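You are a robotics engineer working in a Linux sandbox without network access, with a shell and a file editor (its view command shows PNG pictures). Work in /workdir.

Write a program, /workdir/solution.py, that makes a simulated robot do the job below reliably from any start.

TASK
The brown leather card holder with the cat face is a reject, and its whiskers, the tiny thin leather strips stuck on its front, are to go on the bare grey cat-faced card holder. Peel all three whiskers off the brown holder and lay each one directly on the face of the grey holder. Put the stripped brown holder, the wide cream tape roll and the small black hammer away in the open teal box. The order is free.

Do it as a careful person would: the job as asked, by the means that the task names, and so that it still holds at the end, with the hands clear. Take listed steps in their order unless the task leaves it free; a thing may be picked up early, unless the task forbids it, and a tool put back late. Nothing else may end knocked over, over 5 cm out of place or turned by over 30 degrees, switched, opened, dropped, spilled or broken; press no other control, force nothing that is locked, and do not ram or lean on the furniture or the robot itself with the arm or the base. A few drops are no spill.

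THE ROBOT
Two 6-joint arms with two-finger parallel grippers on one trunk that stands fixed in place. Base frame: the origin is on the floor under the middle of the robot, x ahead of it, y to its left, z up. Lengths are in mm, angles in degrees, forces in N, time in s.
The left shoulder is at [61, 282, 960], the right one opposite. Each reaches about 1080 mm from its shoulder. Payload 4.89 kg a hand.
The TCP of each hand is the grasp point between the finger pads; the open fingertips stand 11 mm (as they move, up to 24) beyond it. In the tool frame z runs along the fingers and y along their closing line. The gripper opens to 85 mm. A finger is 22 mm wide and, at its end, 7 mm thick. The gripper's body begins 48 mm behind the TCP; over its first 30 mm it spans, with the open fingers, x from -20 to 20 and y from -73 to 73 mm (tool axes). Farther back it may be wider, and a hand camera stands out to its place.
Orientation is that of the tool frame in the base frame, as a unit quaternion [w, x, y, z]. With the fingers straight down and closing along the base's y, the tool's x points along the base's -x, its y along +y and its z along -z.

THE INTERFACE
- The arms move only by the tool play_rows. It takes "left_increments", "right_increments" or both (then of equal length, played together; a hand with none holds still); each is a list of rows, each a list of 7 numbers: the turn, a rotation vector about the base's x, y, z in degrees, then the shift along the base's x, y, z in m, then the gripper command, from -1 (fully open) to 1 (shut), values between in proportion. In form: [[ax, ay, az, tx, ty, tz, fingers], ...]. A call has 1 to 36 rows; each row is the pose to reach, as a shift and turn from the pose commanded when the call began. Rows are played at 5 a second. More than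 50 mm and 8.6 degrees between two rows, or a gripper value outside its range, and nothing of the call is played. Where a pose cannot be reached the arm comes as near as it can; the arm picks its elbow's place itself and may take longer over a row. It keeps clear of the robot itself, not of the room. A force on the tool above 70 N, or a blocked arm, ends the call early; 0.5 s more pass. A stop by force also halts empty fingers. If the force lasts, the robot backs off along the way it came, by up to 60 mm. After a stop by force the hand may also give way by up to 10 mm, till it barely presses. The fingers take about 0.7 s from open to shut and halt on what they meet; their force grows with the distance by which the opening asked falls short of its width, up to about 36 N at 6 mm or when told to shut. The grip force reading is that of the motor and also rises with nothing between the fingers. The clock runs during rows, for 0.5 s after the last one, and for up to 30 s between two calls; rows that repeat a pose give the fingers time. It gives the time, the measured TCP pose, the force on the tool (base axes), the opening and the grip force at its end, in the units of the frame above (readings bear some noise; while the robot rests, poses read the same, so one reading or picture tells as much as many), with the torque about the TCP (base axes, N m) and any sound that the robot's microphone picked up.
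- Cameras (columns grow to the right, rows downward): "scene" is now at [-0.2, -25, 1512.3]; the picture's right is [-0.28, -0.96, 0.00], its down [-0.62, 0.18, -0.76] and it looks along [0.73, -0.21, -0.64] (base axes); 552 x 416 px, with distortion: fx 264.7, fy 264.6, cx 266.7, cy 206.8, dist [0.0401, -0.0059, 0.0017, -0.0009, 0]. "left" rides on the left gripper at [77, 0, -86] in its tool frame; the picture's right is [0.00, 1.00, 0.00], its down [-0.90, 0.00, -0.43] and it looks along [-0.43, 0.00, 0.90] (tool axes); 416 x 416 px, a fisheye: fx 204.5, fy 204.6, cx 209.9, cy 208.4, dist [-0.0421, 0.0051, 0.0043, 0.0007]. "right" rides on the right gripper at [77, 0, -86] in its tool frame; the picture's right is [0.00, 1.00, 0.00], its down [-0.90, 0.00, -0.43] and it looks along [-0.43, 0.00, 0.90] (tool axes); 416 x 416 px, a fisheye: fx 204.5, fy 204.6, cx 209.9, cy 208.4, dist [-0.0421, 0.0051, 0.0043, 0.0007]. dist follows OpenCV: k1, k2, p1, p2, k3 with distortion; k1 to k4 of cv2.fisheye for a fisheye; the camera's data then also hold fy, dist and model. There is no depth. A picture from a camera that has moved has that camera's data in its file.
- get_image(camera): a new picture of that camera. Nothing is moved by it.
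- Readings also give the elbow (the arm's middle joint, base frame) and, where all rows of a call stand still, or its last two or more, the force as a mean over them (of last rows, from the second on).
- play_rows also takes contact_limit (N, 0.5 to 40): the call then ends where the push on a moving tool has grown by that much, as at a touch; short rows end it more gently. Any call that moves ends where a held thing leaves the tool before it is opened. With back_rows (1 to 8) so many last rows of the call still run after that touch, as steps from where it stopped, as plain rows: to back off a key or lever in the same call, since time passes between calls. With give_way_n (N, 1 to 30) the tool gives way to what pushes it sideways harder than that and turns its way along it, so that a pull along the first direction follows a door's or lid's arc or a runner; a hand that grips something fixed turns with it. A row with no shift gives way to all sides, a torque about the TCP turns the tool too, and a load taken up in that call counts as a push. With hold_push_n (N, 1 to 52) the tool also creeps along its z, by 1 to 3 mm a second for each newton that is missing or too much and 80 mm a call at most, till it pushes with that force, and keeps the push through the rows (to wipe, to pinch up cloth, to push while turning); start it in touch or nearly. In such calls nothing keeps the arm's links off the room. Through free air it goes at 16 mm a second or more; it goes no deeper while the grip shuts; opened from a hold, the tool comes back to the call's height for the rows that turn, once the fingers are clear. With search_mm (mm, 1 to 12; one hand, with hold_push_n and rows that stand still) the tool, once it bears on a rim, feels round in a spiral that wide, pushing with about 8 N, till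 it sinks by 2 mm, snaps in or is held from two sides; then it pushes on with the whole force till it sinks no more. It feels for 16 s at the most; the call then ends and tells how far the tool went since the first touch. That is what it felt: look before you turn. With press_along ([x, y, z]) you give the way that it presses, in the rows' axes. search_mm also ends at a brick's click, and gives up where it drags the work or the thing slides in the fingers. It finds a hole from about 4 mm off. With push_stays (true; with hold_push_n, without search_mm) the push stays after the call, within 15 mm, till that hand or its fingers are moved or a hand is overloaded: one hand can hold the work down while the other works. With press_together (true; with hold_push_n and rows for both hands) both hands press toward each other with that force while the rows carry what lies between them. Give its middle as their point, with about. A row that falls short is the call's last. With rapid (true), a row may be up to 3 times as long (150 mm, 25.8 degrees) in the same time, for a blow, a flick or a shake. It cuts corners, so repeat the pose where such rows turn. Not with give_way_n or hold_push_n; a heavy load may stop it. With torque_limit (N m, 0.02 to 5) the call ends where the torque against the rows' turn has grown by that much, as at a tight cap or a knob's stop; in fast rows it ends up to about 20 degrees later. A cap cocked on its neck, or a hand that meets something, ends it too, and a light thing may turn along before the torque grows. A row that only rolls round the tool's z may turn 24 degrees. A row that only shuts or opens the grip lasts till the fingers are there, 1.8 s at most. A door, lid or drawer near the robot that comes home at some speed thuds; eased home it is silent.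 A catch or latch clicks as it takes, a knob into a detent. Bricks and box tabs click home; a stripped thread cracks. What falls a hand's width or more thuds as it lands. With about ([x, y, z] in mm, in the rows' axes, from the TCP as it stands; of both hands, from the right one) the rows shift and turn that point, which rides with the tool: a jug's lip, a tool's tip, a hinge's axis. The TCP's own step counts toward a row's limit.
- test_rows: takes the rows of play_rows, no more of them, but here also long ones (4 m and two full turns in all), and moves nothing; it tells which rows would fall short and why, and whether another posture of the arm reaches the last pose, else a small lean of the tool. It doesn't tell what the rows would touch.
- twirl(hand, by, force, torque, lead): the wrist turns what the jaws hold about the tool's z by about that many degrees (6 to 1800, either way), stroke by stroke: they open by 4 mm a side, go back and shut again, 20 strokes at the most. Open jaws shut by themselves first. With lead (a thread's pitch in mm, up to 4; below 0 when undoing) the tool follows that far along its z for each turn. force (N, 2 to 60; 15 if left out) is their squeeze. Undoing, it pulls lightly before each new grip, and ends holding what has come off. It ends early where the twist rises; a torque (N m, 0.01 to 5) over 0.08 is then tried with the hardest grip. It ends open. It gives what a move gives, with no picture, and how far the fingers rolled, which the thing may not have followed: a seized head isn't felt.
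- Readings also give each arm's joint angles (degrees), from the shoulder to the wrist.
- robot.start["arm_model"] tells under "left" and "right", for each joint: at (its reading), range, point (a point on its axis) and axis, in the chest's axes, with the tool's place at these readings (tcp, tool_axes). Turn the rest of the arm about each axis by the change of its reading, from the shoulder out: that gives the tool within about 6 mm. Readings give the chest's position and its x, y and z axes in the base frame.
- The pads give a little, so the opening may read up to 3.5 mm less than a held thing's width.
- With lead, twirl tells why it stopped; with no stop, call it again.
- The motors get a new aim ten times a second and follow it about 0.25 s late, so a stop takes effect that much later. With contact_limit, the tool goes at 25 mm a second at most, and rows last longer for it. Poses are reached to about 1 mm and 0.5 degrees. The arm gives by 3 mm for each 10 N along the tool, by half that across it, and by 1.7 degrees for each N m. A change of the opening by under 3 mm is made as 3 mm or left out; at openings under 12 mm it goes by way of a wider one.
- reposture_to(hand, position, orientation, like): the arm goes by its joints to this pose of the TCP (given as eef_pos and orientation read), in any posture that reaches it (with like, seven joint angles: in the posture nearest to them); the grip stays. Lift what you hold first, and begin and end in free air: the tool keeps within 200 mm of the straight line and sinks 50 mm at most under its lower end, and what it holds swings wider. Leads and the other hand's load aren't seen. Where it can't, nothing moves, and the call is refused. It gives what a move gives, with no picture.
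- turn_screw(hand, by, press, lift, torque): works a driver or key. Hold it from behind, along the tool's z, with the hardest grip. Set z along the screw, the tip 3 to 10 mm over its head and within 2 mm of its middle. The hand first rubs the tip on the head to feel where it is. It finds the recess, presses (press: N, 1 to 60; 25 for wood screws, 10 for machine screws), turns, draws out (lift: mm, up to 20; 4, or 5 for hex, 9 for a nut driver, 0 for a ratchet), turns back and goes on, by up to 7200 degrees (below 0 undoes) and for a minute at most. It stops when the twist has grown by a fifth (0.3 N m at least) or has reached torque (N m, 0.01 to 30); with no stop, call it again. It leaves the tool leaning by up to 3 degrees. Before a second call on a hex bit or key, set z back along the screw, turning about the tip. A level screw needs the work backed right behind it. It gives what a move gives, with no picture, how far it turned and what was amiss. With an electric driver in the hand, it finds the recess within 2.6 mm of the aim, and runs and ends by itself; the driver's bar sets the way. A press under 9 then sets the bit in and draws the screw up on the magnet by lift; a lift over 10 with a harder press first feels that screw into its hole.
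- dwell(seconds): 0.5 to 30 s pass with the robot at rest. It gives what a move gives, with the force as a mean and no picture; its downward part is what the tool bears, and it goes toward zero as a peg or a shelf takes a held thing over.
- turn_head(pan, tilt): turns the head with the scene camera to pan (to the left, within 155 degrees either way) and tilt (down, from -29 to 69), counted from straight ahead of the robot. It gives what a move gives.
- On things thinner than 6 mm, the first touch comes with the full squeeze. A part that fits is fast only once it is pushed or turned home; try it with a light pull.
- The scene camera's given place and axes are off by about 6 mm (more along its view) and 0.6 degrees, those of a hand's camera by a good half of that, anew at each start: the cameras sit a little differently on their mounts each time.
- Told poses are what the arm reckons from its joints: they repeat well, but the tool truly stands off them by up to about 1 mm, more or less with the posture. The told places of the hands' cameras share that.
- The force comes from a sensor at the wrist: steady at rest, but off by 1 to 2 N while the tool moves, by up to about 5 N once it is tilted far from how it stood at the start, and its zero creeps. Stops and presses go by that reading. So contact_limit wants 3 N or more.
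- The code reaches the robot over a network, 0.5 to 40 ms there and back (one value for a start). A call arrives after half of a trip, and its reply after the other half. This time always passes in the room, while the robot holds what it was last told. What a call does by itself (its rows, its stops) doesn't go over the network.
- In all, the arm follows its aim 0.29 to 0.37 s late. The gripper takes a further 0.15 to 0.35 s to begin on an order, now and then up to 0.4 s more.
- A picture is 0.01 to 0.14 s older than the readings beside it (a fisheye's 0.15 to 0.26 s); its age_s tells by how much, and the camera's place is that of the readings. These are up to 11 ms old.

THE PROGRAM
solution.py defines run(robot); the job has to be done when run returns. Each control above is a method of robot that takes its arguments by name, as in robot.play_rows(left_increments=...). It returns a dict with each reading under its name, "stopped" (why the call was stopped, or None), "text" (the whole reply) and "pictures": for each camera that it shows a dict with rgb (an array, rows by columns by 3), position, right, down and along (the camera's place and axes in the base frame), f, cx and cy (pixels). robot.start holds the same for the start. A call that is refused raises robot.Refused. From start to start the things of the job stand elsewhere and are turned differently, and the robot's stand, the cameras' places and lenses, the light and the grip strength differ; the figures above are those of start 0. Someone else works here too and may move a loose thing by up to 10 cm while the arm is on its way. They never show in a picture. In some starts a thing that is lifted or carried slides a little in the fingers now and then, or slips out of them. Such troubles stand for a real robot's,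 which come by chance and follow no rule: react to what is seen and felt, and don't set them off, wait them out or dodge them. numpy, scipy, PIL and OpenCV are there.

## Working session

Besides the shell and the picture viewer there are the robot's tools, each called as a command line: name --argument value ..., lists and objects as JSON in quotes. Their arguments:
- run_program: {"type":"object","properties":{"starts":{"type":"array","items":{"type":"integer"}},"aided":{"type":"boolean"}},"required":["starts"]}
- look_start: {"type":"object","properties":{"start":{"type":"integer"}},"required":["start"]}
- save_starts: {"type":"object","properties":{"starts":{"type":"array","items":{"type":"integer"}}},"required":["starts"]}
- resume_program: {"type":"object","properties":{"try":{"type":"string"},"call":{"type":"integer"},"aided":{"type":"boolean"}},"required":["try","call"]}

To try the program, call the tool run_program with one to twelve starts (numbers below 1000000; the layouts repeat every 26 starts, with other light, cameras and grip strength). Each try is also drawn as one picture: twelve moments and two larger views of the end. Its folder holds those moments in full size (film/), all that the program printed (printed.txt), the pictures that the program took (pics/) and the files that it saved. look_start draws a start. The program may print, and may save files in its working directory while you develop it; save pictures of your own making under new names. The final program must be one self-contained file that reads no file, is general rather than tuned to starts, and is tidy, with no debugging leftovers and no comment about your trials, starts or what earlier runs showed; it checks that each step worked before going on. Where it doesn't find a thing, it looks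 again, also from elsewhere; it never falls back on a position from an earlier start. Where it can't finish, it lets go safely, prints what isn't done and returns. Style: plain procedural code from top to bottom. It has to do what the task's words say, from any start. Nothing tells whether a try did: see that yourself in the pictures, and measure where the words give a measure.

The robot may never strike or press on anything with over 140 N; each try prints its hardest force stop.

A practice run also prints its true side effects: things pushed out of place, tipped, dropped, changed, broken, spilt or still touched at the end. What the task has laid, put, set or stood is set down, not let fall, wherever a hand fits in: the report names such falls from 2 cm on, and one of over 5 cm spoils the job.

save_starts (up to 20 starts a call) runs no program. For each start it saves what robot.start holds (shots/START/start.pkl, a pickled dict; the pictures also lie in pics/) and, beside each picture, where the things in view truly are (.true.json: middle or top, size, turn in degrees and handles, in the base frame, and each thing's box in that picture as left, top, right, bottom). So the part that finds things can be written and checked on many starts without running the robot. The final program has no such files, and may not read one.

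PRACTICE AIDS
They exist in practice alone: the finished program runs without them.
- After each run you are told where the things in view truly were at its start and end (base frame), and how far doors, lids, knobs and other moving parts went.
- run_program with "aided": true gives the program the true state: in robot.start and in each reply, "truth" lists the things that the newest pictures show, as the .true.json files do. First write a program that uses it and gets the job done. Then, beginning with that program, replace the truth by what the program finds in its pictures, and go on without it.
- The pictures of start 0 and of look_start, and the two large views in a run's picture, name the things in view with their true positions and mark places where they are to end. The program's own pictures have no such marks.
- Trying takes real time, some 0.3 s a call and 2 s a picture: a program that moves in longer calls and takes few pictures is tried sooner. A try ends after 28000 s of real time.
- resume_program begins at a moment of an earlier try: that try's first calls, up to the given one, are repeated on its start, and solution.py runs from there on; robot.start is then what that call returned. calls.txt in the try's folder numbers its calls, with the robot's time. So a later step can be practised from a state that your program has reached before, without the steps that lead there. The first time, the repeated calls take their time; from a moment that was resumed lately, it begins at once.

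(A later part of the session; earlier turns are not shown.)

```bash
cd /workdir; sed -n '520,620p' dev/p4_job.py; cat dev/p3_plan.py
```

```text
    view = locate("box", 290.0)
    if leads and name != "hammer":
        pose, match = spot(view, name, raised(now["box"], BOX_RIM)[:3, 3], 90.0)
        leads = [pose] * bool(match > 0.9 * SURE[name]) + leads
    if follow(name, leads, 260.0) is None:
        if shows_in_box(view, name):
            return True
        try:
            locate(name)
        except Trouble:
            topple()
            locate(name)
    return np.abs(places_in(now["box"], now[name][:3, 3])).max() < BOX_INNER and not on_the_rim(now[name])


def put_away(name):
    """Goes on until the thing is seen inside the box."""
    if name == "brown holder" and not now["stripped"]:
        raise Trouble("it may still carry a whisker")
    locate(name)
    stood = None
    for _ in range(12):
        leads = []
        try:
            lower_into_box(name, *take(name))
        except Trouble as trouble:
            leads = [now[name], on_bench(*tool(now["hand"])[:2, 3], 0.0)]
            if now["load"] and stood is None:
                stood = now["box"]
            recover(trouble)
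        if is_in_box(name, leads):
            break
    else:
        raise Trouble(f"the {name} is not in the box")
    now["stowed"].append(name)
    if stood is not None:
        slide_box_back(stood)


# ---------------------------------------------------------------- the job

def get_bearings():
    """Finds the box and the holders, and takes up the hand that reaches both holders."""
    now["hand"] = HANDS[0]
    park(HANDS[1])
    locate("brown holder")
    now["free place"] = now["brown holder"]
    near = now["brown holder"][:3, 3]
    towards = [pose[:3, 3] - near for pose in sightings("box", now["views"][:3]) if apart(pose, now["brown holder"]) > 100.0]
    now["survey line"] = near, near + 240.0 * unit((towards + [near])[0] * (1.0, 1.0, 0.0))
    use(HANDS[0])
    locate("box", 290.0)
    locate("grey holder", 150.0)
    picks = np.array([raised(now[name], 30.0) @ pointing_down(0.0) for name in ("brown holder", "grey holder")])
    stretches = {hand: posture(hand, picks)[0] for hand in HANDS}
    spares = {hand: min(STRETCH_MAX - stretch.max(), stretch.min() - STRETCH_MIN) for hand, stretch in stretches.items()}
    now["whisker hand"] = max(HANDS, key=lambda hand: min(spares[hand], 40.0))


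def attempt(what, step, *arguments):
    """Runs a step; where it fails, lets go and notes it as undone."""
    now["undone"].pop(what, None)
    try:
        step(*arguments)
    except Trouble as trouble:
        now["undone"][what] = trouble
        if now["load"]:
            recover(trouble)
    return what not in now["undone"]


def run(robot):
    now.clear()
    now.update(robot=robot, reading=robot.start, bench=shift(z=BENCH), mount={}, surveys={}, failed=[], stowed=[])
    now.update(aim={hand: tool(hand) for hand in HANDS}, width=dict.fromkeys(HANDS, OPEN))
    now.update(load=None, searches=0, stripped=False, undone={})
    now["views"] = [as_view(camera, picture) for camera, picture in robot.start["pictures"].items()]
    if attempt("the whole job", get_bearings):
        # The roll lies in the holder's way to the box, so it goes in first. The hammer leans over both.
        attempt("putting the tape roll away", put_away, "tape roll")
        laid = attempt("moving the whiskers", move_whiskers)
        for name in ("brown holder", "tape roll", "hammer", "brown holder"):
            if name not in now["stowed"]:
                attempt(f"putting the {name} away", put_away, name)
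        if laid:
            attempt("keeping the whiskers on the grey holder", move_whiskers)
    attempt("drawing the hand back", park, now["hand"])
    for what, trouble in now["undone"].items():
        print(f"Not done: {what} ({trouble})")


# ---------------------------------------------------------------- ways to take and to place

def resting(pose, points, z):
    """The pose, raised or lowered until the lowest of its points lies at height z."""
    return raised(pose, z - carry(pose, points)[:, 2].min())


def pad_corners(width):
    return np.array([(x, y * (width / 2 + 7.5), fingertip(width)) for x in (-11, 11) for y in (-1, 1)])


def pinch(x, y, yaw, pitch, roll, width, z):
    """A tool pose whose fingertips reach down to height z with their lowest stretch at (x, y)."""
    pose = pointing_down(yaw, pitch, roll)
    lowest = np.array([np.clip(pitch / 15.0, -1.0, 1.0) * 7.0, 0.0, fingertip(width)])
    pose[:2, 3] = np.array([x, y]) - (pose[:3, :3] @ lowest)[:2]
    return resting(pose, pad_corners(width), z)


def nearness(poses):
    """How far places in the box's frame lie from its middle towards the robot."""
    return poses[..., :2, 3] @ unit(np.linalg.inv(now["box"])[:2, 3])


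def holder_ways():
    """The holder is taken across its pocket, or face down across its back, and let in with its free end first."""
    holder = now["brown holder"]
    middle, width = (0.0, 74.0) if shows_its_back(now["views"][-1], holder) else (-8.0, 59.0)
    body = np.array([(x * 51.0, y * 37.5, z) for x in (-1, 1) for y in (-1, 1) for z in (0.0, FACE)])
    floor = BOX_FLOOR + TAPE_HEIGHT * ("tape roll" in now["stowed"])
    grasps, places = [], []
    for end in (0, 180):
        for x, cost in ((-36.0, 0.0), (-8.0, 60.0)):
            cost += crowding(holder @ turn("z", end) @ shift(x), 52.0)
            for flip, pitch in itertools.product((0, 180), range(0, 41, 8)):
                grasp = pinch(x, 0.0, flip, -pitch if flip else pitch, 0.0, width, 0.0)
                grasps.append((shift(0.0, middle) @ turn("z", end) @ grasp, cost + 0.2 * pitch + 5.0 * (flip == 0), end))
        for side, slope, ahead, aside in itertools.product(range(0, 360, 90), range(14, 66, 4), range(-8, 25, 8), (-6, 0, 6)):
            place = turn("z", side) @ shift(ahead, aside) @ turn("y", slope) @ turn("z", end)
            short = max(45.0 - ahead - 51.0 * np.cos(np.radians(slope)), 0.0)
            places.append((resting(place, body, floor), 1.5 * slope + 2.0 * short, end))
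    return dict(body=body, grasps=grasps, places=places, wide=width + 11.0, held=(width - 7.0, width + 7.0),
                free=width + 9.0, feel=8.0, short=2.2, leeway=14.0)


def tape_ways():
    """The roll is taken by its wall and let in with its other side first, towards the box's near corner."""
    body = np.array([(x, y, z) for x, y in circle(TAPE_OUTER)[::2] for z in (0.0, TAPE_HEIGHT)])
    wall = (TAPE_OUTER + TAPE_INNER) / 2
    grasps, places = [], []
    for around in range(0, 360, 30):
        for flip, pitch in itertools.product((0, 180), (-30, -15, 0, 15, 30)):
            grasp = turn("z", around) @ pinch(0.0, wall, flip, pitch, 0.0, 6.0, 6.0 - abs(pitch) / 15.0)
            grasps.append((grasp, 0.4 * abs(pitch) + clutter(now["tape roll"] @ turn("z", around) @ shift(0.0, 58.0)), around))
        for side, slope, x, y in itertools.product(range(0, 360, 45), (6, 12, 18, 24), (-10, 0, 10), (-10, 0, 10)):
            place = shift(x, y) @ turn("z", side) @ turn("x", slope) @ turn("z", -around)
            places.append((resting(place, body, BOX_FLOOR), slope - 0.5 * nearness(place), around))
    return dict(body=body, grasps=grasps, places=places, wide=22.0, held=(2.0, 12.0), free=16.0, feel=0.0,
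                short=6.0, leeway=20.0)


def clutter(pose):
    """How unlike the bare cloth the latest picture looks around a place where a finger is to go down."""
    level, seen = top_down(now["views"][-1], grid(pose, 22, 12, 2.0), "level")
    around, seen_around = top_down(now["views"][-1], grid(pose, 120, 120, 8.0), "level")
    if not seen.any():
        return 20.0
    return 15.0 * (np.percentile(level[seen] @ DULLER, 80) - np.percentile(around[seen_around] @ DULLER, 15))


def crowding(pose, half):
    """The cost of what lies in the way of two fingers that go down this far to either side of a place."""
    return sum(max(clutter(pose @ shift(0.0, y)) - 12.0, 0.0) for y in (-half, half))


def hammer_ways():
    """The hammer is longer than the box: it goes in head first and leans from corner to corner."""
    half, radius = HAMMER_LENGTH / 2, HEAD_THICKNESS / 2
    body = np.array([(x - half + radius, y * HEAD_LENGTH / 2, z + radius) for y in (-1, 1)
                     for x, z in ((radius, 0), (-radius, 0), (0, radius), (0, -radius))]
                    + [(x, y, 1.0) for x in np.linspace(-60.0, half, 15) for y in (-7.0, 7.0)])
    grasps, places = [], []
    stations = {x: cost + crowding(now["hammer"] @ shift(x), 24.0)
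                for x, cost in ((-20, 0.0), (-5, 7.5), (10, 15.0), (25, 22.5), (40, 60.0))}
    for x, flip, pitch, roll in itertools.product(stations, (0, 180), range(-40, 41, 10), range(-24, 25, 12)):
        grasp = pinch(x, 0.0, flip, pitch, roll, 14.0, 1.0)
        grasps.append((grasp, stations[x] + 0.5 * abs(pitch) + 2.0 * abs(roll), 0))
    for corner, slope, gap, roll in itertools.product(range(45, 360, 90), (35, 40, 45, 52, 60), (40, 46, 54), (-20, 0, 20)):
        head = turn("z", corner) @ shift(gap - BOX_INNER * 2 ** 0.5)
        place = head @ turn("y", -slope) @ turn("x", roll) @ shift(half - radius, 0.0, -radius)
        cost = slope + max(gap, 46) + 0.15 * nearness(head) + 1.5 * abs(roll)
        places.append((resting(place, body, BOX_FLOOR), cost, 0))
    return dict(body=body, grasps=grasps, places=places, wide=28.0, held=(7.0, 20.0), free=28.0, feel=0.0,
                short=6.0, leeway=40.0)


WAYS = {"brown holder": holder_ways, "tape roll": tape_ways, "hammer": hammer_ways}


def room_inside(poses, points):
    """How far points that enter the box stay from its walls; the poses are in the box's frame."""
    spots = carry(poses, points)
    return np.maximum(BOX_INNER - np.abs(spots[..., :2]).max(-1), spots[..., 2] - BOX_RIM).min(-1)


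def room_outside(poses, width):
    """How far a hand at these poses stays from the outside of the box."""
    if "box" not in now:
        return np.full(poses.shape[:-2], np.inf)
    spots = carry(np.linalg.inv(now["box"]) @ poses, hand_outline(width))
    return np.maximum(np.abs(spots[..., :2]).max(-1) - BOX_OUTER, spots[..., 2] - BOX_RIM).min(-1)


def best_drop(hand, ways, grasp, key, start, spare):
    """The cheapest placement in the box for a thing held at this grasp, as its cost and the tool's pose."""
    places = np.array([place for place, _, other in ways["places"] if other == key])
    costs = np.array([cost for _, cost, other in ways["places"] if other == key])
    drops = now["box"] @ places @ grasp
    good = reachable(hand, drops, spare) & reachable(hand, raised(drops, OVER_RIM), spare)
    if not good.any():
        return np.inf, None
    places, drops, costs = places[good], drops[good], costs[good]
    room = np.minimum(room_inside(places, ways["body"]), room_inside(places @ grasp, hand_outline(ways["free"])))
    costs = costs + 0.15 * tilt_of(drops) + 3.0 * np.maximum(8.0 - room, 0.0) + np.where(room < 3.5, np.inf, 0.0)
    costs += 0.15 * np.maximum(twist_between(hand, start, drops) - 40.0, 0.0)
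    return costs.min(), drops[np.argmin(costs)]


def stopover(hand, grasp, start):
    """The tool's pose that sets a held thing down where the brown holder lay; None if that can't be done."""
    drops = np.array([now["free place"] @ turn("z", yaw) @ grasp for yaw in range(0, 360, 15)])
    good = reachable(hand, drops, 6.0) & reachable(hand, raised(drops, OVER_RIM), 6.0)
    vacant = "brown holder" in now["stowed"] or apart(now["brown holder"], now["free place"]) > 60.0
    drops = drops[good & vacant & (room_outside(drops, OPEN) > 8.0)]
    return drops[np.argmin(twist_between(hand, start, drops))] if len(drops) else None


def on_the_rim(pose):
    return pose[2, 3] > BENCH + BOX_RIM / 2


def best_grasp(name, ways, hands):
    """The cost, the hand and the grasp that bring a thing into the box with the least tilting and the most room."""
    body, least_room = hand_outline(ways["wide"]), -2.0 if on_the_rim(now[name]) else 8.0
    options = []
    for hand, (grasp, cost, key) in itertools.product(hands, ways["grasps"]):
        pick = now[name] @ grasp
        if not (reachable(hand, pick, 6.0) and reachable(hand, at_height(pick, TRAVEL), 6.0)):
            continue
        if carry(pick, body)[body[:, 2] < -30.0, 2].min() < BENCH + 22.0:
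            continue
        tips = carry(np.array([pick] + now["failed"]), fingertip(ways["wide"]) * UP[None])[:, 0]
        if room_outside(pick, ways["wide"]) < least_room or np.any(np.linalg.norm(tips[1:] - tips[0], axis=1) < 18.0):
            cost += HEMMED
        onward = best_drop(hand, ways, grasp, key, pick, 6.0)[0]
        if not np.isfinite(onward) and stopover(hand, grasp, pick) is not None:
            onward = HEMMED / 2
        options.append((cost + onward + 10.0 * (hand != now["hand"]), hand, grasp, key))
    best = min(options, key=lambda option: option[0], default=[np.inf])
    if not np.isfinite(best[0]):
        raise Trouble(f"neither arm can bring the {name} into the box")
    return best


def gaps_to(poses, points, half_x, half_y):
    """How far points stay outside a rectangle around each pose."""
    if not len(points):
        return np.full(poses.shape[:-2], np.inf)
    local = np.abs(carry(np.linalg.inv(poses), np.asarray(points)))
    return np.maximum(local[..., 0] - half_x, local[..., 1] - half_y).min(-1)


def points_of(whiskers):
    return [point for whisker in whiskers for point in carry(whisker, STRIP)]


def cheapest(hand, poses, costs, width, what):
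    """The number of the cheapest tool pose that is in reach and clear of the box."""
    costs = costs + 0.02 * twist_between(hand, now["aim"][hand], poses)
    for index in np.argsort(np.where(reachable(hand, poses, 4.0), costs, np.inf))[:3000]:
        if reachable(hand, poses[index], 4.0) and room_outside(poses[index], width) > 8.0:
            return index
    raise Trouble("the hand can't get to " + what)


def relief(points, whiskers=(), margin=0.0):
    """How high the holders and these whiskers stand over the bench, at the points or within a margin of them."""
    height = np.zeros(points.shape[:-1])
    for holder in holders_out():
        x, y = places_in(holder, points)
        nose = np.hypot(x, y + 7.5) < 4.5 + margin
        lip = 0.2 * np.maximum(y + margin - 11.0, 0.0) * (np.abs(x) < 35.0 + margin)
        height += (FACE - 0.5 + nose + lip) * (np.abs(x) < 51.0 + margin) * (np.abs(y + 7.5) < 30.0 + margin)
    for whisker in whiskers:
        x, y = places_in(whisker, points)
        height += 6.0 * (np.abs(x) < WHISKER_LENGTH / 2 + margin) * (np.abs(y) < 2.5 + margin)
    return height


def underside(whisker):
    """Points along a whisker, at the heights at which it rests on what lies under it."""
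    along = np.linspace(-1.0, 1.0, 27)
    points = carry(whisker, along[:, None] * STRIP[-1])
    lines = np.linspace(-4.0, 4.0, 33)[:, None] * along
    lines += (relief(points) - lines).max(1, keepdims=True)
    points[:, 2] = BENCH + lines[np.argmin(lines.mean(1))]
    return points


def rise_to_rest(poses, grip, whiskers, margin):
    """How far each tool pose must be raised for the fingertips to stay on top of all that they sweep over."""
    across = np.linspace(np.mean(grip["held"]) / 2, grip["wide"] / 2 + 7.5, 5)
    soles = carry(poses, np.array([(x, side * y, fingertip(grip["wide"]))
                                   for x in np.linspace(-11.0, 11.0, 12) for y in across for side in (1, -1)]))
    return (BENCH + relief(soles, whiskers, margin) - soles[..., 2]).max(1)


def pinches(grip):
    """The grasps of one kind in a whisker's frame, and their costs on level ground.

    A whisker is curved and may roll out of a pinch across it, most of all where the pads span all of it.
    """
    if grip is BY_ENDS:
        shapes = [(0.0, y, yaw, roll, 0.04 * y * y + 0.5 * abs(roll))
                  for y in range(-8, 9) for yaw in (90, -90) for roll in range(-6, 7, 3)]
    else:
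        shapes = [(x, 0.0, yaw, 0.0, 9.0 + 0.12 * (abs(x) - 9.0) ** 2) for x in range(-16, 17) for yaw in (0, 180)]
    return (np.array([pinch(x, y, yaw, 0.0, roll, grip["wide"], 0.0) for x, y, yaw, roll, _ in shapes]),
            np.array([shape[-1] for shape in shapes]))


def whisker_grasp(hand, base, whiskers, others):
    """The whisker that is best taken first, the kind of pinch, the grasp, and how much higher the fingers will land.

    The pads have to reach down to the whisker's underside, without treading on another whisker.
    """
    placed = [now[base] @ whisker for whisker in whiskers + others]
    options, poses, costs = [], [], []
    for index, grip in itertools.product(range(len(whiskers)), (BY_ENDS, BY_SIDES)):
        grasps, cost = pinches(grip)
        picks, crowd = placed[index] @ grasps, placed[:index] + placed[index + 1:]
        x, _, z = np.moveaxis(carry(np.linalg.inv(picks), underside(placed[index])), -1, 0)
        short = np.where(np.abs(x) < 10.5, z, -np.inf).max(1) - fingertip(grip["wide"])
        for margin, weight in ((0.3, 8.0), (1.5, 2.0), (3.0, 0.7)):
            cost += weight * np.maximum(short + rise_to_rest(picks, grip, crowd, margin) - 0.6 * (grip is BY_ENDS), 0.0)
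        for failed in now["failed"]:
            alike = np.abs(picks[:, :3, 1] @ failed[:3, 1])
            cost += alike * np.maximum(12.0 - 0.6 * np.linalg.norm(picks[:, :2, 3] - failed[:2, 3], axis=1), 0.0)
        options += [(index, grip, grasp, rise) for grasp, rise in zip(grasps, rise_to_rest(picks, grip, [], 1.5))]
        poses, costs = poses + list(picks), costs + list(cost)
    best = cheapest(hand, np.array(poses), np.array(costs), BY_ENDS["wide"], "a whisker")
    return options[best]


def whisker_place(hand, grip, grasp, laid):
    """Where on the grey holder's face the held whisker goes: beside the nose, and clear of those laid before."""
    x, y, yaw = np.reshape(np.meshgrid(np.arange(-33, 34, 6), np.arange(-26, 11, 3), np.arange(0, 360, 15)), (3, -1))
    places = np.tile(np.eye(4), (len(x), 1, 1))
    places[:, :3, :3] = Rotation.from_rotvec(yaw[:, None] * UP, degrees=True).as_matrix()
    places[:, :3, 3] = np.c_[x, y, np.full(len(x), FACE)]
    drops, crowd = now["grey holder"] @ places @ grasp, [now["grey holder"] @ whisker for whisker in laid]
    costs = np.min([np.hypot(x - a, y - b) for a, b in ((-27, 1), (-27, -18), (27, -8))], 0)
    costs += 0.15 * np.abs((yaw + 90) % 180 - 90) + 0.2 * np.maximum(twist_between(hand, now["aim"][hand], drops) - 40.0, 0.0)
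    costs += 4.0 * (rise_to_rest(drops, grip, crowd, 0.5) + rise_to_rest(drops, grip, crowd, 3.0))
    costs += 4.0 * np.maximum(5.0 - gaps_to(places, points_of(laid) + list(NOSE), WHISKER_LENGTH / 2, 2.5), 0.0)
    costs += 10.0 * np.maximum(6.0 - inside_face(places), 0.0)
    return places[cheapest(hand, drops, costs, grip["wide"], "the grey holder's face")]


def inside_face(whiskers):
    """How far whiskers, given in a holder's frame, stay inside the edge of its face."""
    points = carry(whiskers, STRIP)
    return np.minimum(50.0 - np.abs(points[..., 0]), 29.0 - np.abs(points[..., 1] + 7.5)).min(-1)
```

```bash
cd /workdir; cat dev/p2a_cam.py dev/p2b_find.py
```

```text
# ---------------------------------------------------------------- cameras

def as_view(camera, picture):
    """A picture with its camera's told pose and a mask of the pixels that show the room."""
    told = shift(*picture["position"])
    told[:3, :3] = Rotation.from_matrix(np.stack([picture["right"], picture["down"], picture["along"]], 1)).as_matrix()
    rgb = np.asarray(picture["rgb"], np.float32)
    clear = np.ones(rgb.shape[:2], np.uint8)
    if camera in HANDS:
        clear[:] = 0
        cv2.circle(clear, (round(picture["cx"]), round(picture["cy"])), round(0.49 * len(clear)), 1, -1)
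    view = dict(camera=camera, told=told, rgb=rgb, level=cv2.GaussianBlur(np.log(rgb + 6.0), (0, 0), 0.6), clear=clear, fisheye=picture["model"] == "fisheye",
                focal=np.array([picture["f"], picture["fy"]]), middle=np.array([picture["cx"], picture["cy"]]),
                bend=np.asarray(picture["dist"], float))
    if camera in HANDS:
        hide_own_hand(view)
    return view


def hide_own_hand(view):
    width = opening(view["camera"])
    tip, half = fingertip(width), width / 2
    outline = [(-11, half - 1, tip + 1), (11, half - 1, tip + 1), (11, half + 9, tip + 1), (11, half + 15, tip - 34),
               (14, half + 34, tip - 50), (14, 76, -90), (30, 0, -75), (30, 0, -58), (20, max(half - 8, 0), tip - 50),
               (-11, half - 1, tip - 40)]
    for side in (1, -1):
        corners = np.array(outline) * (1, side, 1)
        edge = np.concatenate([np.linspace(a, b, 8) for a, b in zip(corners, np.roll(corners, -1, 0))])
        hull = pixels(view, carry(tool(view["camera"]), edge))
        cv2.fillPoly(view["clear"], [np.round(hull).astype(np.int32)], 0)
    if now.get("load"):
        hull = cv2.convexHull(pixels(view, carry(tool(view["camera"]), now["load"]["body"])).astype(np.int32))
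        cv2.fillPoly(view["clear"], [hull], 0)
    view["clear"][round(0.77 * len(view["clear"])):] = 0
    view["clear"] = cv2.erode(view["clear"], np.ones((9, 9), np.uint8))


def camera_pose(view):
    """Where the camera truly stood: its told pose, corrected by how it sits on its mount."""
    return view["told"] @ now["mount"].get(view["camera"], np.eye(4))


def pixels(view, points):
    pose, k = camera_pose(view), view["bend"]
    local = (points - pose[:3, 3]) @ pose[:3, :3]
    x, y, z = local[..., 0], local[..., 1], local[..., 2]
    if view["fisheye"]:
        off = np.hypot(x, y) + 1e-9
        angle = np.arctan2(off, z)
        t = angle * angle
        scale = angle * (1 + t * (k[0] + t * (k[1] + t * (k[2] + t * k[3])))) / off
        flat = np.stack([x * scale, y * scale], -1)
    else:
        z = np.maximum(z, 0.4 * np.hypot(x, y) + 1e-9)
        x, y = x / z, y / z
        t = x * x + y * y
        scale = 1 + t * (k[0] + t * (k[1] + t * k[4]))
        flat = np.stack([x * scale + 2 * k[2] * x * y + k[3] * (t + 2 * x * x),
                         y * scale + k[2] * (t + 2 * y * y) + 2 * k[3] * x * y], -1)
    return flat * view["focal"] + view["middle"]


def sample(image, spots, border=cv2.BORDER_CONSTANT):
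    """The image's values at these pixel places, whatever the shape of their array."""
    flat = spots.reshape(-1, 2).astype(np.float32)
    padded = np.concatenate([flat, np.zeros((-len(flat) % 1024, 2), np.float32)]).reshape(-1, 1024, 2)
    values = cv2.remap(image, padded, None, cv2.INTER_LINEAR, borderMode=border)
    return values.reshape(-1, *image.shape[2:])[:len(flat)].reshape(*spots.shape[:-1], *image.shape[2:])


def grid(frame, half_x, half_y, cell):
    """Points that cover a frame's plane, rows along its y and columns along its x."""
    xs, ys = (np.arange(-round(half / cell), round(half / cell) + 1) * cell for half in (half_x, half_y))
    return frame[:3, 3] + xs[None, :, None] * frame[:3, 0] + ys[:, None, None] * frame[:3, 1]


def top_down(view, points, layer="rgb"):
    """The picture redrawn on a grid of points, and which of them it shows."""
    spots = pixels(view, points)
    return sample(view[layer], spots), sample(view["clear"], spots) > 0


def contrast(rgb):
    """Fine detail of a picture as 8-bit grey, whatever the light on it."""
    level = cv2.GaussianBlur(np.log(rgb[..., 0] + 8.0), (0, 0), 1.0)
    return np.clip(128 + 250 * (level - cv2.GaussianBlur(level, (0, 0), 8.0)), 0, 255).astype(np.uint8)


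def shared_marks(first, second):
    """Marks on the bench that two views both show, as the points where each of them sees them."""
    eyes = [camera_pose(view)[:3, 3] for view in (first, second)]
    points = grid(shift(*((eyes[0] + eyes[1]) / 2)[:2], BENCH), 280, 280, 1.25)
    (a, seen_a), (b, seen_b) = top_down(first, points), top_down(second, points)
    usable = seen_a & seen_b
    for eye in eyes:
        usable &= np.linalg.norm(points - eye, axis=-1) < 2.2 * (eye[2] - BENCH)
    usable = cv2.erode(usable.astype(np.uint8), np.ones((19, 19), np.uint8))
    a, b = contrast(a), contrast(b)
    here = cv2.goodFeaturesToTrack(a, 250, 0.05, 8, mask=usable, blockSize=7)
    if here is None:
        return np.zeros((0, 3)), np.zeros((0, 3))
    there, found, misfit = cv2.calcOpticalFlowPyrLK(a, b, here, None, winSize=(19, 19), maxLevel=2)
    back = cv2.calcOpticalFlowPyrLK(b, a, there, None, winSize=(19, 19), maxLevel=2)[0]
    good = ((found[:, 0] > 0) & (misfit[:, 0] < 22) & (np.linalg.norm(back - here, axis=-1)[:, 0] < 0.5)
            & (np.linalg.norm(there - here, axis=-1)[:, 0] < 18))
    return [points[0, 0] + 1.25 * np.pad(spots[good, 0], ((0, 0), (0, 1))) for spots in (here, there)]


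def as_mount(offset, spin):
    mount = shift(*offset)
    mount[:3, :3] = Rotation.from_rotvec(spin, degrees=True).as_matrix()
    return mount


def mark_gaps(numbers, views, rays):
    """How far apart pairs of rays meet the bench; the numbers hold the mount's offset and turn, and each view's turn."""
    poses = [view["told"] @ as_mount(numbers[:3], numbers[3:6] + own)
             for view, own in zip(views, numbers[6:].reshape(-1, 3))]
    ends = []
    for i, local in rays:
        down = local @ poses[i][:3, :3].T
        ends.append(poses[i][:2, 3] + down[:, :2] * (BENCH - poses[i][2, 3]) / down[:, 2:])
    return np.concatenate(ends[::2]) - np.concatenate(ends[1::2])


def mount_misfits(numbers, views, rays, slack, spread):
    gaps = mark_gaps(numbers, views, rays)
    return np.r_[(gaps / np.sqrt(1.0 + np.sum(gaps ** 2, 1, keepdims=True) / slack ** 2)).ravel(), numbers / spread]


def calibrate(views):
    """Finds how a hand's camera sits on its mount, so that its views agree on the marks of the bench.

    Each view may also be turned by a hair from its told pose. Tells whether enough marks agree.
    """
    spread = np.r_[2.5, 2.5, 5.0, 0.3, 0.3, 0.3, np.full(3 * len(views), 0.12)]
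    numbers = np.zeros(len(spread))
    for slack in (3.0, 0.8):
        rays = [(i, (marks - camera_pose(views[i])[:3, 3]) @ camera_pose(views[i])[:3, :3])
                for pair in itertools.combinations(range(len(views)), 2)
                for i, marks in zip(pair, shared_marks(views[pair[0]], views[pair[1]]))]
        numbers = least_squares(mount_misfits, numbers, args=(views, rays, slack, spread)).x
        now["mount"][views[0]["camera"]] = as_mount(numbers[:3], numbers[3:6])
    return np.sum(np.linalg.norm(mark_gaps(numbers, views, rays), axis=1) < 1.0) >= 100


# ---------------------------------------------------------------- finding things by their outlines

def outline(corners, cue, closed=True):
    """Points along an anticlockwise outline, as rows of place, outward normal and colour cue."""
    corners = np.array(corners, float)
    rows = []
    for a, b in zip(corners, np.roll(corners, -1, 0) if closed else corners[1:]):
        count, along = max(round(np.linalg.norm(b - a) / 3.0), 1), unit(b - a)
        rows += [(*(a + (b - a) * (i + 0.5) / count), along[1], -along[0], *cue) for i in range(count)]
    return np.array(rows)


def circle(radius):
    angles = np.radians(np.arange(0.0, 360.0, 7.5))
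    return radius * np.stack([np.cos(angles), np.sin(angles)], 1)


def ring(cue):
    return np.r_[outline(circle(TAPE_OUTER), cue), outline(circle(TAPE_INNER)[::-1], cue)]


def mirrored(corners):
    return corners + [(-x, y) for x, y in corners[::-1]]


# A cue weighs the logarithms of red, green and blue; it is higher inside the outline than outside.
REDDER, DULLER, DARKER = (6.5, -6.5, 0.0), (2.7, -4.0, -1.4), (-0.7, -0.7, -0.7)
CREAMIER, LESS_TEAL, LIGHTER = (11.0, 0.0, -8.5), (12.0, -6.0, -6.0), (3.0, 2.0, 0.0)
BROWNER = (1.0, -0.5, -0.5)
POCKET = mirrored([(50, -36.5), (50, 22), (10, 21), (7, 14.5), (2, 12.5)])
EARS = mirrored([(50, 22), (50, 27), (39, 37), (28, 33), (12, 36)])

# For each thing: the height of its outline, the turn after which it looks the same, and the outline.
SHAPES = {
    "brown holder": (2.5, 360, np.r_[outline(POCKET, REDDER), outline(EARS, DULLER, closed=False)]),
    "brown holder's back": (4.0, 360, outline([(50, -36.5)] + EARS + [(-50, -36.5)], REDDER)),
    "grey holder": (2.5, 360, outline([(50, -36.5)] + EARS + [(-50, -36.5)], DULLER)),
    "tape roll": (TAPE_HEIGHT, 1, ring(CREAMIER)),
    "tape roll in the box": (TAPE_HEIGHT, 1, ring(LIGHTER)),
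    "hammer": (8.0, 360, outline([(-80, -27.5), (-63, -27.5), (-63, -6), (79, -7), (79, 7), (-63, 6), (-63, 27.5),
                                  (-80, 27.5)], DARKER)),
    "box": (BOX_RIM, 90, outline(mirrored([(63, -63), (63, 63)]), LESS_TEAL)),
}
# The least match that is trusted.
SURE = {"brown holder": 0.64, "grey holder": 0.8, "tape roll": 0.62, "hammer": 0.8, "box": 0.72}


def likely_poses(view, name, centre, radius):
    """The few poses around a centre at which the thing's outline matches the picture's edges best."""
    height, symmetry, rows = SHAPES[name]
    rows = rows[::2]
    cell = max(1.5, (camera_pose(view)[2, 3] - BENCH - height) / 120.0)
    rim, side = int(np.hypot(rows[:, 0], rows[:, 1]).max() / cell) + 1, 2 * int(radius / cell) + 1
    points = grid(shift(*centre + height * UP), *[(side // 2 + rim) * cell] * 2, cell)
    level, seen = top_down(view, points, "level")
    cues, kinds = np.unique(rows[:, 4:], axis=0, return_inverse=True)
    facing = {}
    for kind, cue in enumerate(cues.astype(np.float32)):
        down_y, down_x = np.gradient(-4.0 * cv2.GaussianBlur(level @ cue, (0, 0), 1.3))
        steep = np.hypot(down_x, down_y) + 1e-6
        for way, (x, y) in enumerate(circle(1.0)[::2].astype(np.float32)):
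            facing[kind, way] = np.where(seen, (x * down_x + y * down_y) * np.tanh(steep) / steep, np.float32(0.3))
    best, best_yaw = np.full((side, side), -np.inf), np.zeros((side, side))
    for yaw in np.arange(0.0, symmetry, 5.0):
        spots = np.round(rows[:, :2] @ turn("z", yaw)[:2, :2].T / cell).astype(int) + rim
        ways = np.round((np.degrees(np.arctan2(rows[:, 3], rows[:, 2])) + yaw) / 15.0).astype(int) % 24
        score = np.zeros((side, side), np.float32)
        for (x, y), kind, way in zip(spots, kinds.ravel(), ways):
            score += facing[kind, way][y:y + side, x:x + side]
        best_yaw[score > best] = yaw
        best = np.maximum(best, score)
    poses = []
    for _ in range(40):
        y, x = np.unravel_index(np.argmax(best), best.shape)
        poses.append(shift(*points[y + rim, x + rim] - height * UP) @ turn("z", best_yaw[y, x]))
        cv2.circle(best, (int(x), int(y)), round(20 / cell), -len(rows), -1)
    return list(itertools.islice((pose for pose in poses if has_its_colours(view, name, pose)), 4)) or poses[:1]


def fit_outline(view, name, pose, share=0.7):
    """Slides and turns the outline onto the picture's edges; gives the pose and how well they match (up to 1).

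    The match falls where less than the given share of the outline is in view.
    """
    height, symmetry, rows = SHAPES[name]
    offsets = np.arange(-60, 61) * 0.25
    span = round((1.2 + 0.005 * np.linalg.norm(camera_pose(view)[:3, 3] - pose[:3, 3])) / 0.25)
    lever = np.radians(rows[:, 0] * rows[:, 3] - rows[:, 1] * rows[:, 2])
    across = np.insert(rows[:, None, :2] + offsets[:, None] * rows[:, None, 2:4], 2, height, axis=-1)
    for pace in (2.0, 0.7, 0.25):
        level, seen = top_down(view, carry(pose, across), "level")
        profile = np.sum(level * rows[:, None, 4:], -1)
        seen = np.roll(seen, span, 1) & np.roll(seen, -span, 1)
        steps = seen * (np.roll(profile, span, 1) - np.roll(profile, -span, 1))
        steps[:, :span] = steps[:, -span:] = 0.0
        paces = pace * np.arange(-3, 4)
        moves = np.array(list(itertools.product(paces, paces, 0.8 * paces if symmetry > 1 else [0.0])))
        slid = np.clip(np.round(moves @ np.c_[rows[:, 2:4], lever].T / 0.25).astype(int) + 60, 0, 120)
        met = steps[np.arange(len(rows)), slid]
        best = np.argmax(np.sum(met / (2.0 + np.abs(met)), 1))
        pose = pose @ shift(*moves[best, :2]) @ turn("z", moves[best, 2])
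    return pose, np.tanh(met[best]).sum() / max(seen[:, 60].sum(), share * len(rows))


def has_its_colours(view, name, pose):
    """Tells the brown holder from the grey one, the hammer from shapes on the tan floor, the box by its walls."""
    if name == "brown holder's back" and not shows_its_back(view, pose):
        return False
    if "holder" in name:
        level, seen = top_down(view, grid(pose @ shift(0.0, -8.0, FACE), 44, 20, 4.0), "level")
        return seen.any() and (np.median(redness(level)[seen]) > 0.22) == ("brown" in name)
    if name == "hammer":
        level, seen = top_down(view, grid(pose @ shift(-25.0), 70, 40, 4.0), "level")
        return seen.any() and np.percentile((level[..., 0] - level[..., 2])[seen], 25) < 0.15
    if name == "box":
        level, seen = top_down(view, grid(raised(pose, BOX_RIM), 52, 52, 4.0), "level")
        inside = redness(level)[seen]
        if len(inside) < 50 or np.percentile(inside, 6) < max(np.median(inside) - 0.35, -0.13):
            return False
        walls = [pose @ turn("z", side) @ shift(BOX_OUTER, 0.0, 55.0) @ turn("y", 90) for side in range(0, 360, 90)]
        facing = [grid(wall, 36, 54, 9.0) for wall in walls if (camera_pose(view)[:3, 3] - wall[:3, 3]) @ wall[:3, 2] > 30.0]
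        if facing:
            level, seen = top_down(view, np.array(facing), "level")
            return seen.sum() < 20 or np.median(redness(level)[seen]) < -0.27
    return True


def shows_its_back(view, holder):
    """The brown holder's ears are grey on its front and brown on its back."""
    level, seen = top_down(view, grid(holder @ shift(0.0, 28.0, FACE), 40, 2, 2.0), "level")
    return seen.any() and np.median(redness(level)[seen]) > 0.22


def redness(level):
    return level[..., 0] - level[..., 1]


def spot(view, name, centre, radius):
    """The best match for a thing within a radius of a point of the surface it lies on."""
    shapes = [name] + ["brown holder's back"] * (name == "brown holder" and now["stripped"])
    fits = [(shape, *fit_outline(view, shape, pose)) for shape in shapes for pose in likely_poses(view, shape, centre, radius)]
    return max(((pose, match * has_its_colours(view, shape, pose)) for shape, pose, match in fits), key=lambda fit: fit[1])


# ---------------------------------------------------------------- finding whiskers

STRIP_CELL = 0.5
STRIP = np.array([(x, 0.0, 0.0) for x in np.linspace(-WHISKER_LENGTH / 2, WHISKER_LENGTH / 2, 9)])
NOSE = np.c_[circle(4.5)[::6] + (0.0, -7.5), np.full(8, FACE)]


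def disc(diameter):
    return cv2.getStructuringElement(cv2.MORPH_ELLIPSE, (2 * round(diameter / STRIP_CELL / 2) + 1,) * 2)


def holders_out():
    return [now[name] for name in ("brown holder", "grey holder") if name not in now["stowed"]]


def strips(evidence, points, least):
    """The whisker-long streaks in a map of evidence (0 to 1) over a grid of points, the clearest first."""
    evidence, found = evidence.astype(np.float32), []
    half = round(11.0 / STRIP_CELL)
    lines = np.zeros((18, 2 * half + 1, 2 * half + 1), np.float32)
    for line, end in zip(lines, np.round(half * np.array([turn("z", 10 * i)[:2, 0] for i in range(18)])).astype(int)):
        cv2.line(line, (half - end).tolist(), (half + end).tolist(), 1.0)
    for _ in range(6):
        widened = cv2.dilate(evidence, disc(2.0))
        scores = np.array([cv2.filter2D(widened, -1, line / line.sum(), borderType=cv2.BORDER_CONSTANT) for line in lines])
        way, y, x = np.unravel_index(np.argmax(scores), scores.shape)
        if scores[way, y, x] < least:
            break
        pose = shift(*points[y, x]) @ turn("z", 10 * way)
        for _ in range(5):
            along, across = np.abs(places_in(pose, points))
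            near = (along < 17.5) & (across < 3.5)
            weights = np.minimum(evidence[near], 0.5) ** 3 + 1e-9
            axis = np.linalg.eigh(np.cov(points[near, :2].T, aweights=weights))[1][:, 1]
            pose = shift(*np.average(points[near], 0, weights)) @ turn("z", np.degrees(np.arctan2(axis[1], axis[0])))
        if evidence[(along > 19.0) & (along < 30.0) & (across < 3.5)].sum() < 0.5 * evidence[near].sum():
            found.append(pose)
        evidence[(along < 17.5) & (across < 4.5)] = 0.0
    return found


def over_bench(level):
    """Which cells of a top-down picture are well away from the tan floor, and so from the bench's edge."""
    floor = level[..., 1] - level[..., 2] > np.maximum(cv2.GaussianBlur(redness(level), (0, 0), 1.0) + 0.12, 0.27)
    return cv2.dilate(cv2.erode(floor.astype(np.uint8), disc(6.0)), disc(44.0)) == 0


def red_streaks(level):
    """Evidence for thin things that are redder than their ground."""
    red = cv2.GaussianBlur(redness(level), (0, 0), 1.0)
    ground = cv2.blur(cv2.morphologyEx(red, cv2.MORPH_OPEN, disc(8.0)), (9, 9))
    return np.clip((red - np.maximum(ground + 0.05, 0.1)) / 0.12, 0.0, 1.0) * over_bench(level)


def face_zones(points):
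    """Which points of a holder's frame lie on its pocket, on the part of it without stitches, and off it."""
    x, y = np.abs(points[..., 0]), points[..., 1]
    pocket = (x < 50.0) & (y > -36.5) & (y < 18.5) & (np.hypot(x, y - 21.5) > 11.5)
    beyond = (x > 51.0) | (y < -38.0) | (y > 23.0) | (np.hypot(x, y - 22.5) < 7.0)
    return pocket, pocket & (x < 44.0) & (y > -30.5), beyond


def stuck_whiskers(sightings):
    """The whiskers on the brown holder, in its frame. Brown on brown, they show by their dark flanks alone."""
    points = grid(shift(0.0, -8.0, FACE), 64, 44, STRIP_CELL)
    _, plain, beyond = face_zones(points)
    streaks = []
    for view, pose in sightings:
        level, seen = top_down(view, carry(pose, points), "level")
        dark = cv2.morphologyEx(cv2.GaussianBlur(level[..., :2].mean(-1), (0, 0), 0.7), cv2.MORPH_BLACKHAT, disc(3.0))
        flanks = np.clip((dark - np.median(dark[plain]) * 2.0) / 0.08, 0.0, 1.0)
        streaks.append(cv2.dilate(seen * (flanks * plain + red_streaks(level) * beyond), disc(2.0)))
    return strips(np.mean(streaks, 0), points, 0.68)


def laid_whiskers(view, holder):
    """The whiskers that touch the grey holder, in its frame: red, or pale on their backs, or dark on their edges."""
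    points = grid(shift(0.0, 0.0, FACE), 82, 68, STRIP_CELL)
    pocket, plain, beyond = face_zones(points)
    level, seen = top_down(view, carry(holder, points), "level")
    smooth = cv2.GaussianBlur(level, (0, 0), 0.7)
    pale = cv2.morphologyEx(smooth.mean(-1), cv2.MORPH_TOPHAT, disc(6.0))
    dark = cv2.morphologyEx(smooth.mean(-1), cv2.MORPH_BLACKHAT, disc(3.0))
    beige = cv2.morphologyEx(smooth, cv2.MORPH_BLACKHAT, disc(6.0)) @ (-0.6, 0.0, 1.6)
    overturned = np.max([pale * plain, 0.7 * pale * pocket, dark * plain, beige * beyond * (points[..., 1] < 18.5)], 0)
    evidence = np.maximum(red_streaks(level), np.clip((overturned - 0.1) / 0.1, 0.0, 1.0)) * seen
    return [whisker for whisker in strips(evidence, points, 0.5)
            if gaps_to(np.eye(4), carry(whisker, STRIP), 48.0, 34.0) < 0.0]


def fallen_whiskers(view, centre, half):
    """The thin brown lines around a point of the bench that end where a whisker would, in the bench's frame."""
    points = grid(shift(*centre[:2]), half, half, STRIP_CELL)
    level, seen = top_down(view, carry(now["bench"], points), "level")
    smooth = cv2.GaussianBlur(level, (0, 0), 1.0)
    dark = cv2.morphologyEx(smooth, cv2.MORPH_BLACKHAT, disc(7.0))
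    browner, darker = -dark @ BROWNER, dark.mean(-1)
    evidence = np.clip((browner - 0.03) / 0.08, 0.0, 1.0) * (smooth @ BROWNER > 0.02) * seen
    _, patches, sizes, _ = cv2.connectedComponentsWithStats((evidence > 0.25).astype(np.uint8))
    evidence *= (np.hypot(sizes[:, 2], sizes[:, 3]) < 42.0 / STRIP_CELL)[patches] * (darker > 0.08) * over_bench(level)
    found = []
    for whisker in strips(evidence, points, 0.6):
        x, y = places_in(whisker, points)
        middle, *ends = [(np.abs(x - along) < 6.0) & (np.abs(y) < 4.0) for along in (0.0, -24.0, 24.0)]
        tint, shade = np.percentile(browner[middle], 90), np.percentile(darker[middle], 80)
        if tint > 0.12 and all(end.any() and np.percentile(darker[end], 80) < tint + shade / 2 for end in ends):
            found.append(whisker)
    return found
```

```bash
cd /workdir; cat dev/d9_debug.py dev/mk_resume.py dev/build.sh dev/ed.py dev/show.py dev/t_pics.py; ls; ls tries 2>/dev/null | tail -20
```

```text
import pickle, time, traceback
_log = open("log.txt", "w")
def _say(*a):
    print("%6.1f" % now["reading"]["time_s"], *a, file=_log, flush=True)
def _who():
    return "/".join(f.name for f in traceback.extract_stack()[:-2] if f.name in globals() and f.name[0] != "_" and f.name not in ("run", "attempt", "go", "move"))[-60:]
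def _p(p): return "(%.1f %.1f %.1f y%.0f)" % (*p[:3, 3], yaw_of(p))
_play, _look, _spot, _fit, _strips, _still, _run, _recover, _cal = play, look, spot, fit_outline, strips, still_there, run, recover, calibrate
def play(hand, poses, **o):
    s = _play(hand, poses, **o); r = now["reading"]
    _say("play", hand, _who(), len(poses), o or "", r[hand + "_eef_pos"], "goal", np.round(poses[-1][:3, 3], 1).tolist(), "tilt %.0f" % tilt_of(poses[-1]), "F", r[hand + "_wrist_force"], "T", r[hand + "_wrist_torque"], "w", r[hand + "_width"], (s or "")[:60], [l for l in r["text"].splitlines() if "sound" in l or "hear" in l] or "")
    return s
def look():
    hand = now["hand"]; r = now["robot"].get_image(camera=hand); now["n"] = now.get("n", 0) + 1
    now["views"].append(as_view(hand, r["pictures"][hand]))
    tag = "%02d_%s" % (now["n"], _who().replace("/", "-")[-40:])
    pickle.dump({"pic": r["pictures"][hand], "truth": r.get("truth"), "hand": hand, "tool": tool(hand), "width": opening(hand), "now": {k: v for k, v in now.items() if k in SHAPES or k in ("mount", "load")}}, open(tag + ".pkl", "wb"))
    _say("LOOK", tag, [(t["name"][:9], t.get("centre"), t.get("yaw"), t.get("tilt")) for t in r.get("truth") or [] if any(w in t["name"] for w in ("holder", "whisker", "tape roll", "hammer", "gift")) and "centre" in t])
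    return now["views"][-1]
def spot(view, name, centre, radius):
    p, m = _spot(view, name, centre, radius); _say("  spot", name, _p(p), "%.2f" % m); return p, m
def strips(e, p, l):
    f = _strips(e, p, l); _say("  strips", [_p(x) for x in f]); return f
def still_there(name, view, slack):
    b = now[name]; m = _fit(view, name, b)[1]; s = _still(name, view, slack); _say("  still", name, _p(b), _p(now[name]), "%.2f" % m, s); return s
_stay = stayed_put
def stayed_put(name, view, slack):
    s = _stay(name, view, slack); p, m = _fit(now["views"][-1], name, now[name], 0.3); _say("  glance", name, "%.2f %.2f d%.1f" % (m, _fit(now["views"][-1], name, now[name], 1.0)[1], np.abs(carry(p, STRIP * 4) - carry(now[name], STRIP * 4)).max()), s); return s
_peel = peel
def peel(base):
    hand = now["hand"]; start = now["aim"][hand]; _peel(base); v = now["views"][-1]
    _say("  peel lifted %.2f stayed %.2f" % (_fit(v, base, tool(hand) @ np.linalg.inv(start) @ now[base], 0.3)[1], _fit(v, base, now[base], 0.3)[1]))
def recover(t):
    _say("TROUBLE", t); _recover(t)
def calibrate(views):
    ok = _cal(views); m = now["mount"][views[0]["camera"]]; _say("  calibrate", ok, np.round(m[:3, 3], 1), np.round(Rotation.from_matrix(m[:3, :3]).as_rotvec(degrees=True), 2)); return ok
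def run(robot):
    try: _run(robot)
    except Exception: print(traceback.format_exc()[-900:]); _say(traceback.format_exc())
    print("end %.0f s" % now["reading"]["time_s"])
"""usage: mk_resume.py RUN PKLNUMBER 'stowed list' < statements ; appends a run() that restores the state"""
import sys,glob,pickle,numpy as np
run,n,stowed=sys.argv[1],int(sys.argv[2]),sys.argv[3]
fs=sorted(glob.glob(f'/workdir/runs/{run}/*.pkl'),key=lambda f:int(f.split('/')[-1].split('_')[0]))
first=[pickle.load(open(f,'rb')) for f in fs[:3]]
d=pickle.load(open([f for f in fs if int(f.split('/')[-1].split('_')[0])==n][0],'rb'))
st={k:v.tolist() for k,v in d['now'].items() if k not in('mount','load')}
st['free place']=[x['now']['brown holder'] for x in first if 'brown holder' in x['now']][0].tolist()
st['box place']=[x for x in (pickle.load(open(f,'rb'))['now'].get('box') for f in fs[:14]) if x is not None][0].tolist()
sv=[f for f in fs if f.endswith('use-look_at.pkl') and int(f.split('/')[-1].split('_')[0])<=n]
body=''.join('    '+l for l in sys.stdin)
open('/workdir/solution.py','a').write(f'''
def _resume(robot):
    now.clear()
    now.update(robot=robot, reading=robot.dwell(seconds=0.5), bench=shift(z=BENCH), surveys={{}}, failed=[], stowed={stowed}, views=[])
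    now.update(load=None, searches=0, stripped=True, undone={{}}, hand={d["hand"]!r})
    now.update({{k: np.array(v) for k, v in {st!r}.items()}})
    now["mount"] = {{k: np.array(v) for k, v in { {k:v.tolist() for k,v in d['now']['mount'].items()}!r}.items()}}
    reading = now["reading"]
    for f in {sv!r}:
        d = pickle.load(open(f, "rb")); h = d["hand"]; q = Rotation.from_matrix(d["tool"][:3, :3]).as_quat()
        now["reading"] = {{h + "_eef_pos": d["tool"][:3, 3], h + "_orientation": [q[3], *q[:3]], h + "_width": d["width"]}}
        now["surveys"].setdefault(h, []).append(as_view(h, d["pic"])); now["views"].append(now["surveys"][h][-1])
    now["reading"] = reading
    near = now["free place"][:3, 3]; now["survey line"] = near, near + 240.0 * unit(now["box"][:3, 3] - near)
    now.update(aim={{hand: tool(hand) for hand in HANDS}}, width={{hand: min(opening(hand), OPEN) for hand in HANDS}})
{body}
_run = _resume
''')
cd /workdir; cat dev/p1_head.py dev/p2a_cam.py dev/p2b_find.py dev/p3_plan.py dev/p4_job.py > solution.py
[ "$1" = final ] || cat dev/d9_debug.py >> solution.py
python3 -c "import ast;ast.parse(open('solution.py').read())" && wc -l solution.py
def sub(f,a,b):
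    f='/workdir/dev/'+f; s=open(f).read(); assert s.count(a)==1,(f,a,s.count(a)); open(f,'w').write(s.replace(a,b))
def between(f,a,b,new):
    f='/workdir/dev/'+f; s=open(f).read(); i=s.index(a); j=s.index(b,i) if b else len(s); open(f,'w').write(s[:i]+new+s[j:])
P1,P2A,P2B,P3,P4,D9='p1_head.py','p2a_cam.py','p2b_find.py','p3_plan.py','p4_job.py','d9_debug.py'
import sys,re
f=sys.argv[1]; a=float(sys.argv[2]) if len(sys.argv)>2 else 0; b=float(sys.argv[3]) if len(sys.argv)>3 else 1e9
keep=sys.argv[4] if len(sys.argv)>4 else ''
for l in open(f'/workdir/runs/{f}/log.txt'):
    try: t=float(l[:6])
    except: print(l.rstrip()); continue
    if not a<=t<=b: continue
    l=l.rstrip()
    if 'LOOK' in l:
        h,tr=l.split(' [',1)
        tr=eval('['+tr); l=h.replace('-look_at','').replace('move_whiskers-','')+' '+' '.join('%s(%d %d %d y%d%s)'%(n[:2]+n[6:7],*c,y or 0,' t%d'%tl if tl else '') for n,c,y,tl in tr if re.search(keep,n) and keep)
    elif ' play ' in l:
        if 'travel' in l and 'stopped' not in l and 'T' not in keep: continue
        l=re.sub(r'play (r|l)\w+ \S*?(\w+/\w+) ',r'\1 \2 ',l).replace("{'contact_limit': 3.0}",'CL').replace(', ',' ').replace('stopped in row','STOP').replace('(right hand): ','').replace('(left hand): ','')
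    print(l[:230])
import sys,pickle,glob,cv2,numpy as np
run=sys.argv[1]; ims=[]
for n in sys.argv[2:]:
    f=glob.glob(f'/workdir/runs/{run}/{int(n):02d}_*.pkl')[0]; d=pickle.load(open(f,'rb'))
    im=np.ascontiguousarray(np.asarray(d['pic']['rgb'])[30:300,70:350,::-1]); im=cv2.resize(im,None,fx=1.5,fy=1.5,interpolation=cv2.INTER_CUBIC)
    cv2.putText(im,str(n),(5,25),0,0.8,(0,255,255),2); ims.append(im)
while len(ims)%3: ims.append(ims[0]*0)
cv2.imwrite('/workdir/v.png',np.vstack([np.hstack(ims[i:i+3]) for i in range(0,len(ims),3)]))
dev
dev_014
dev_029
pics
runs
shots
solution.py
start0
v.png
v2.png
```

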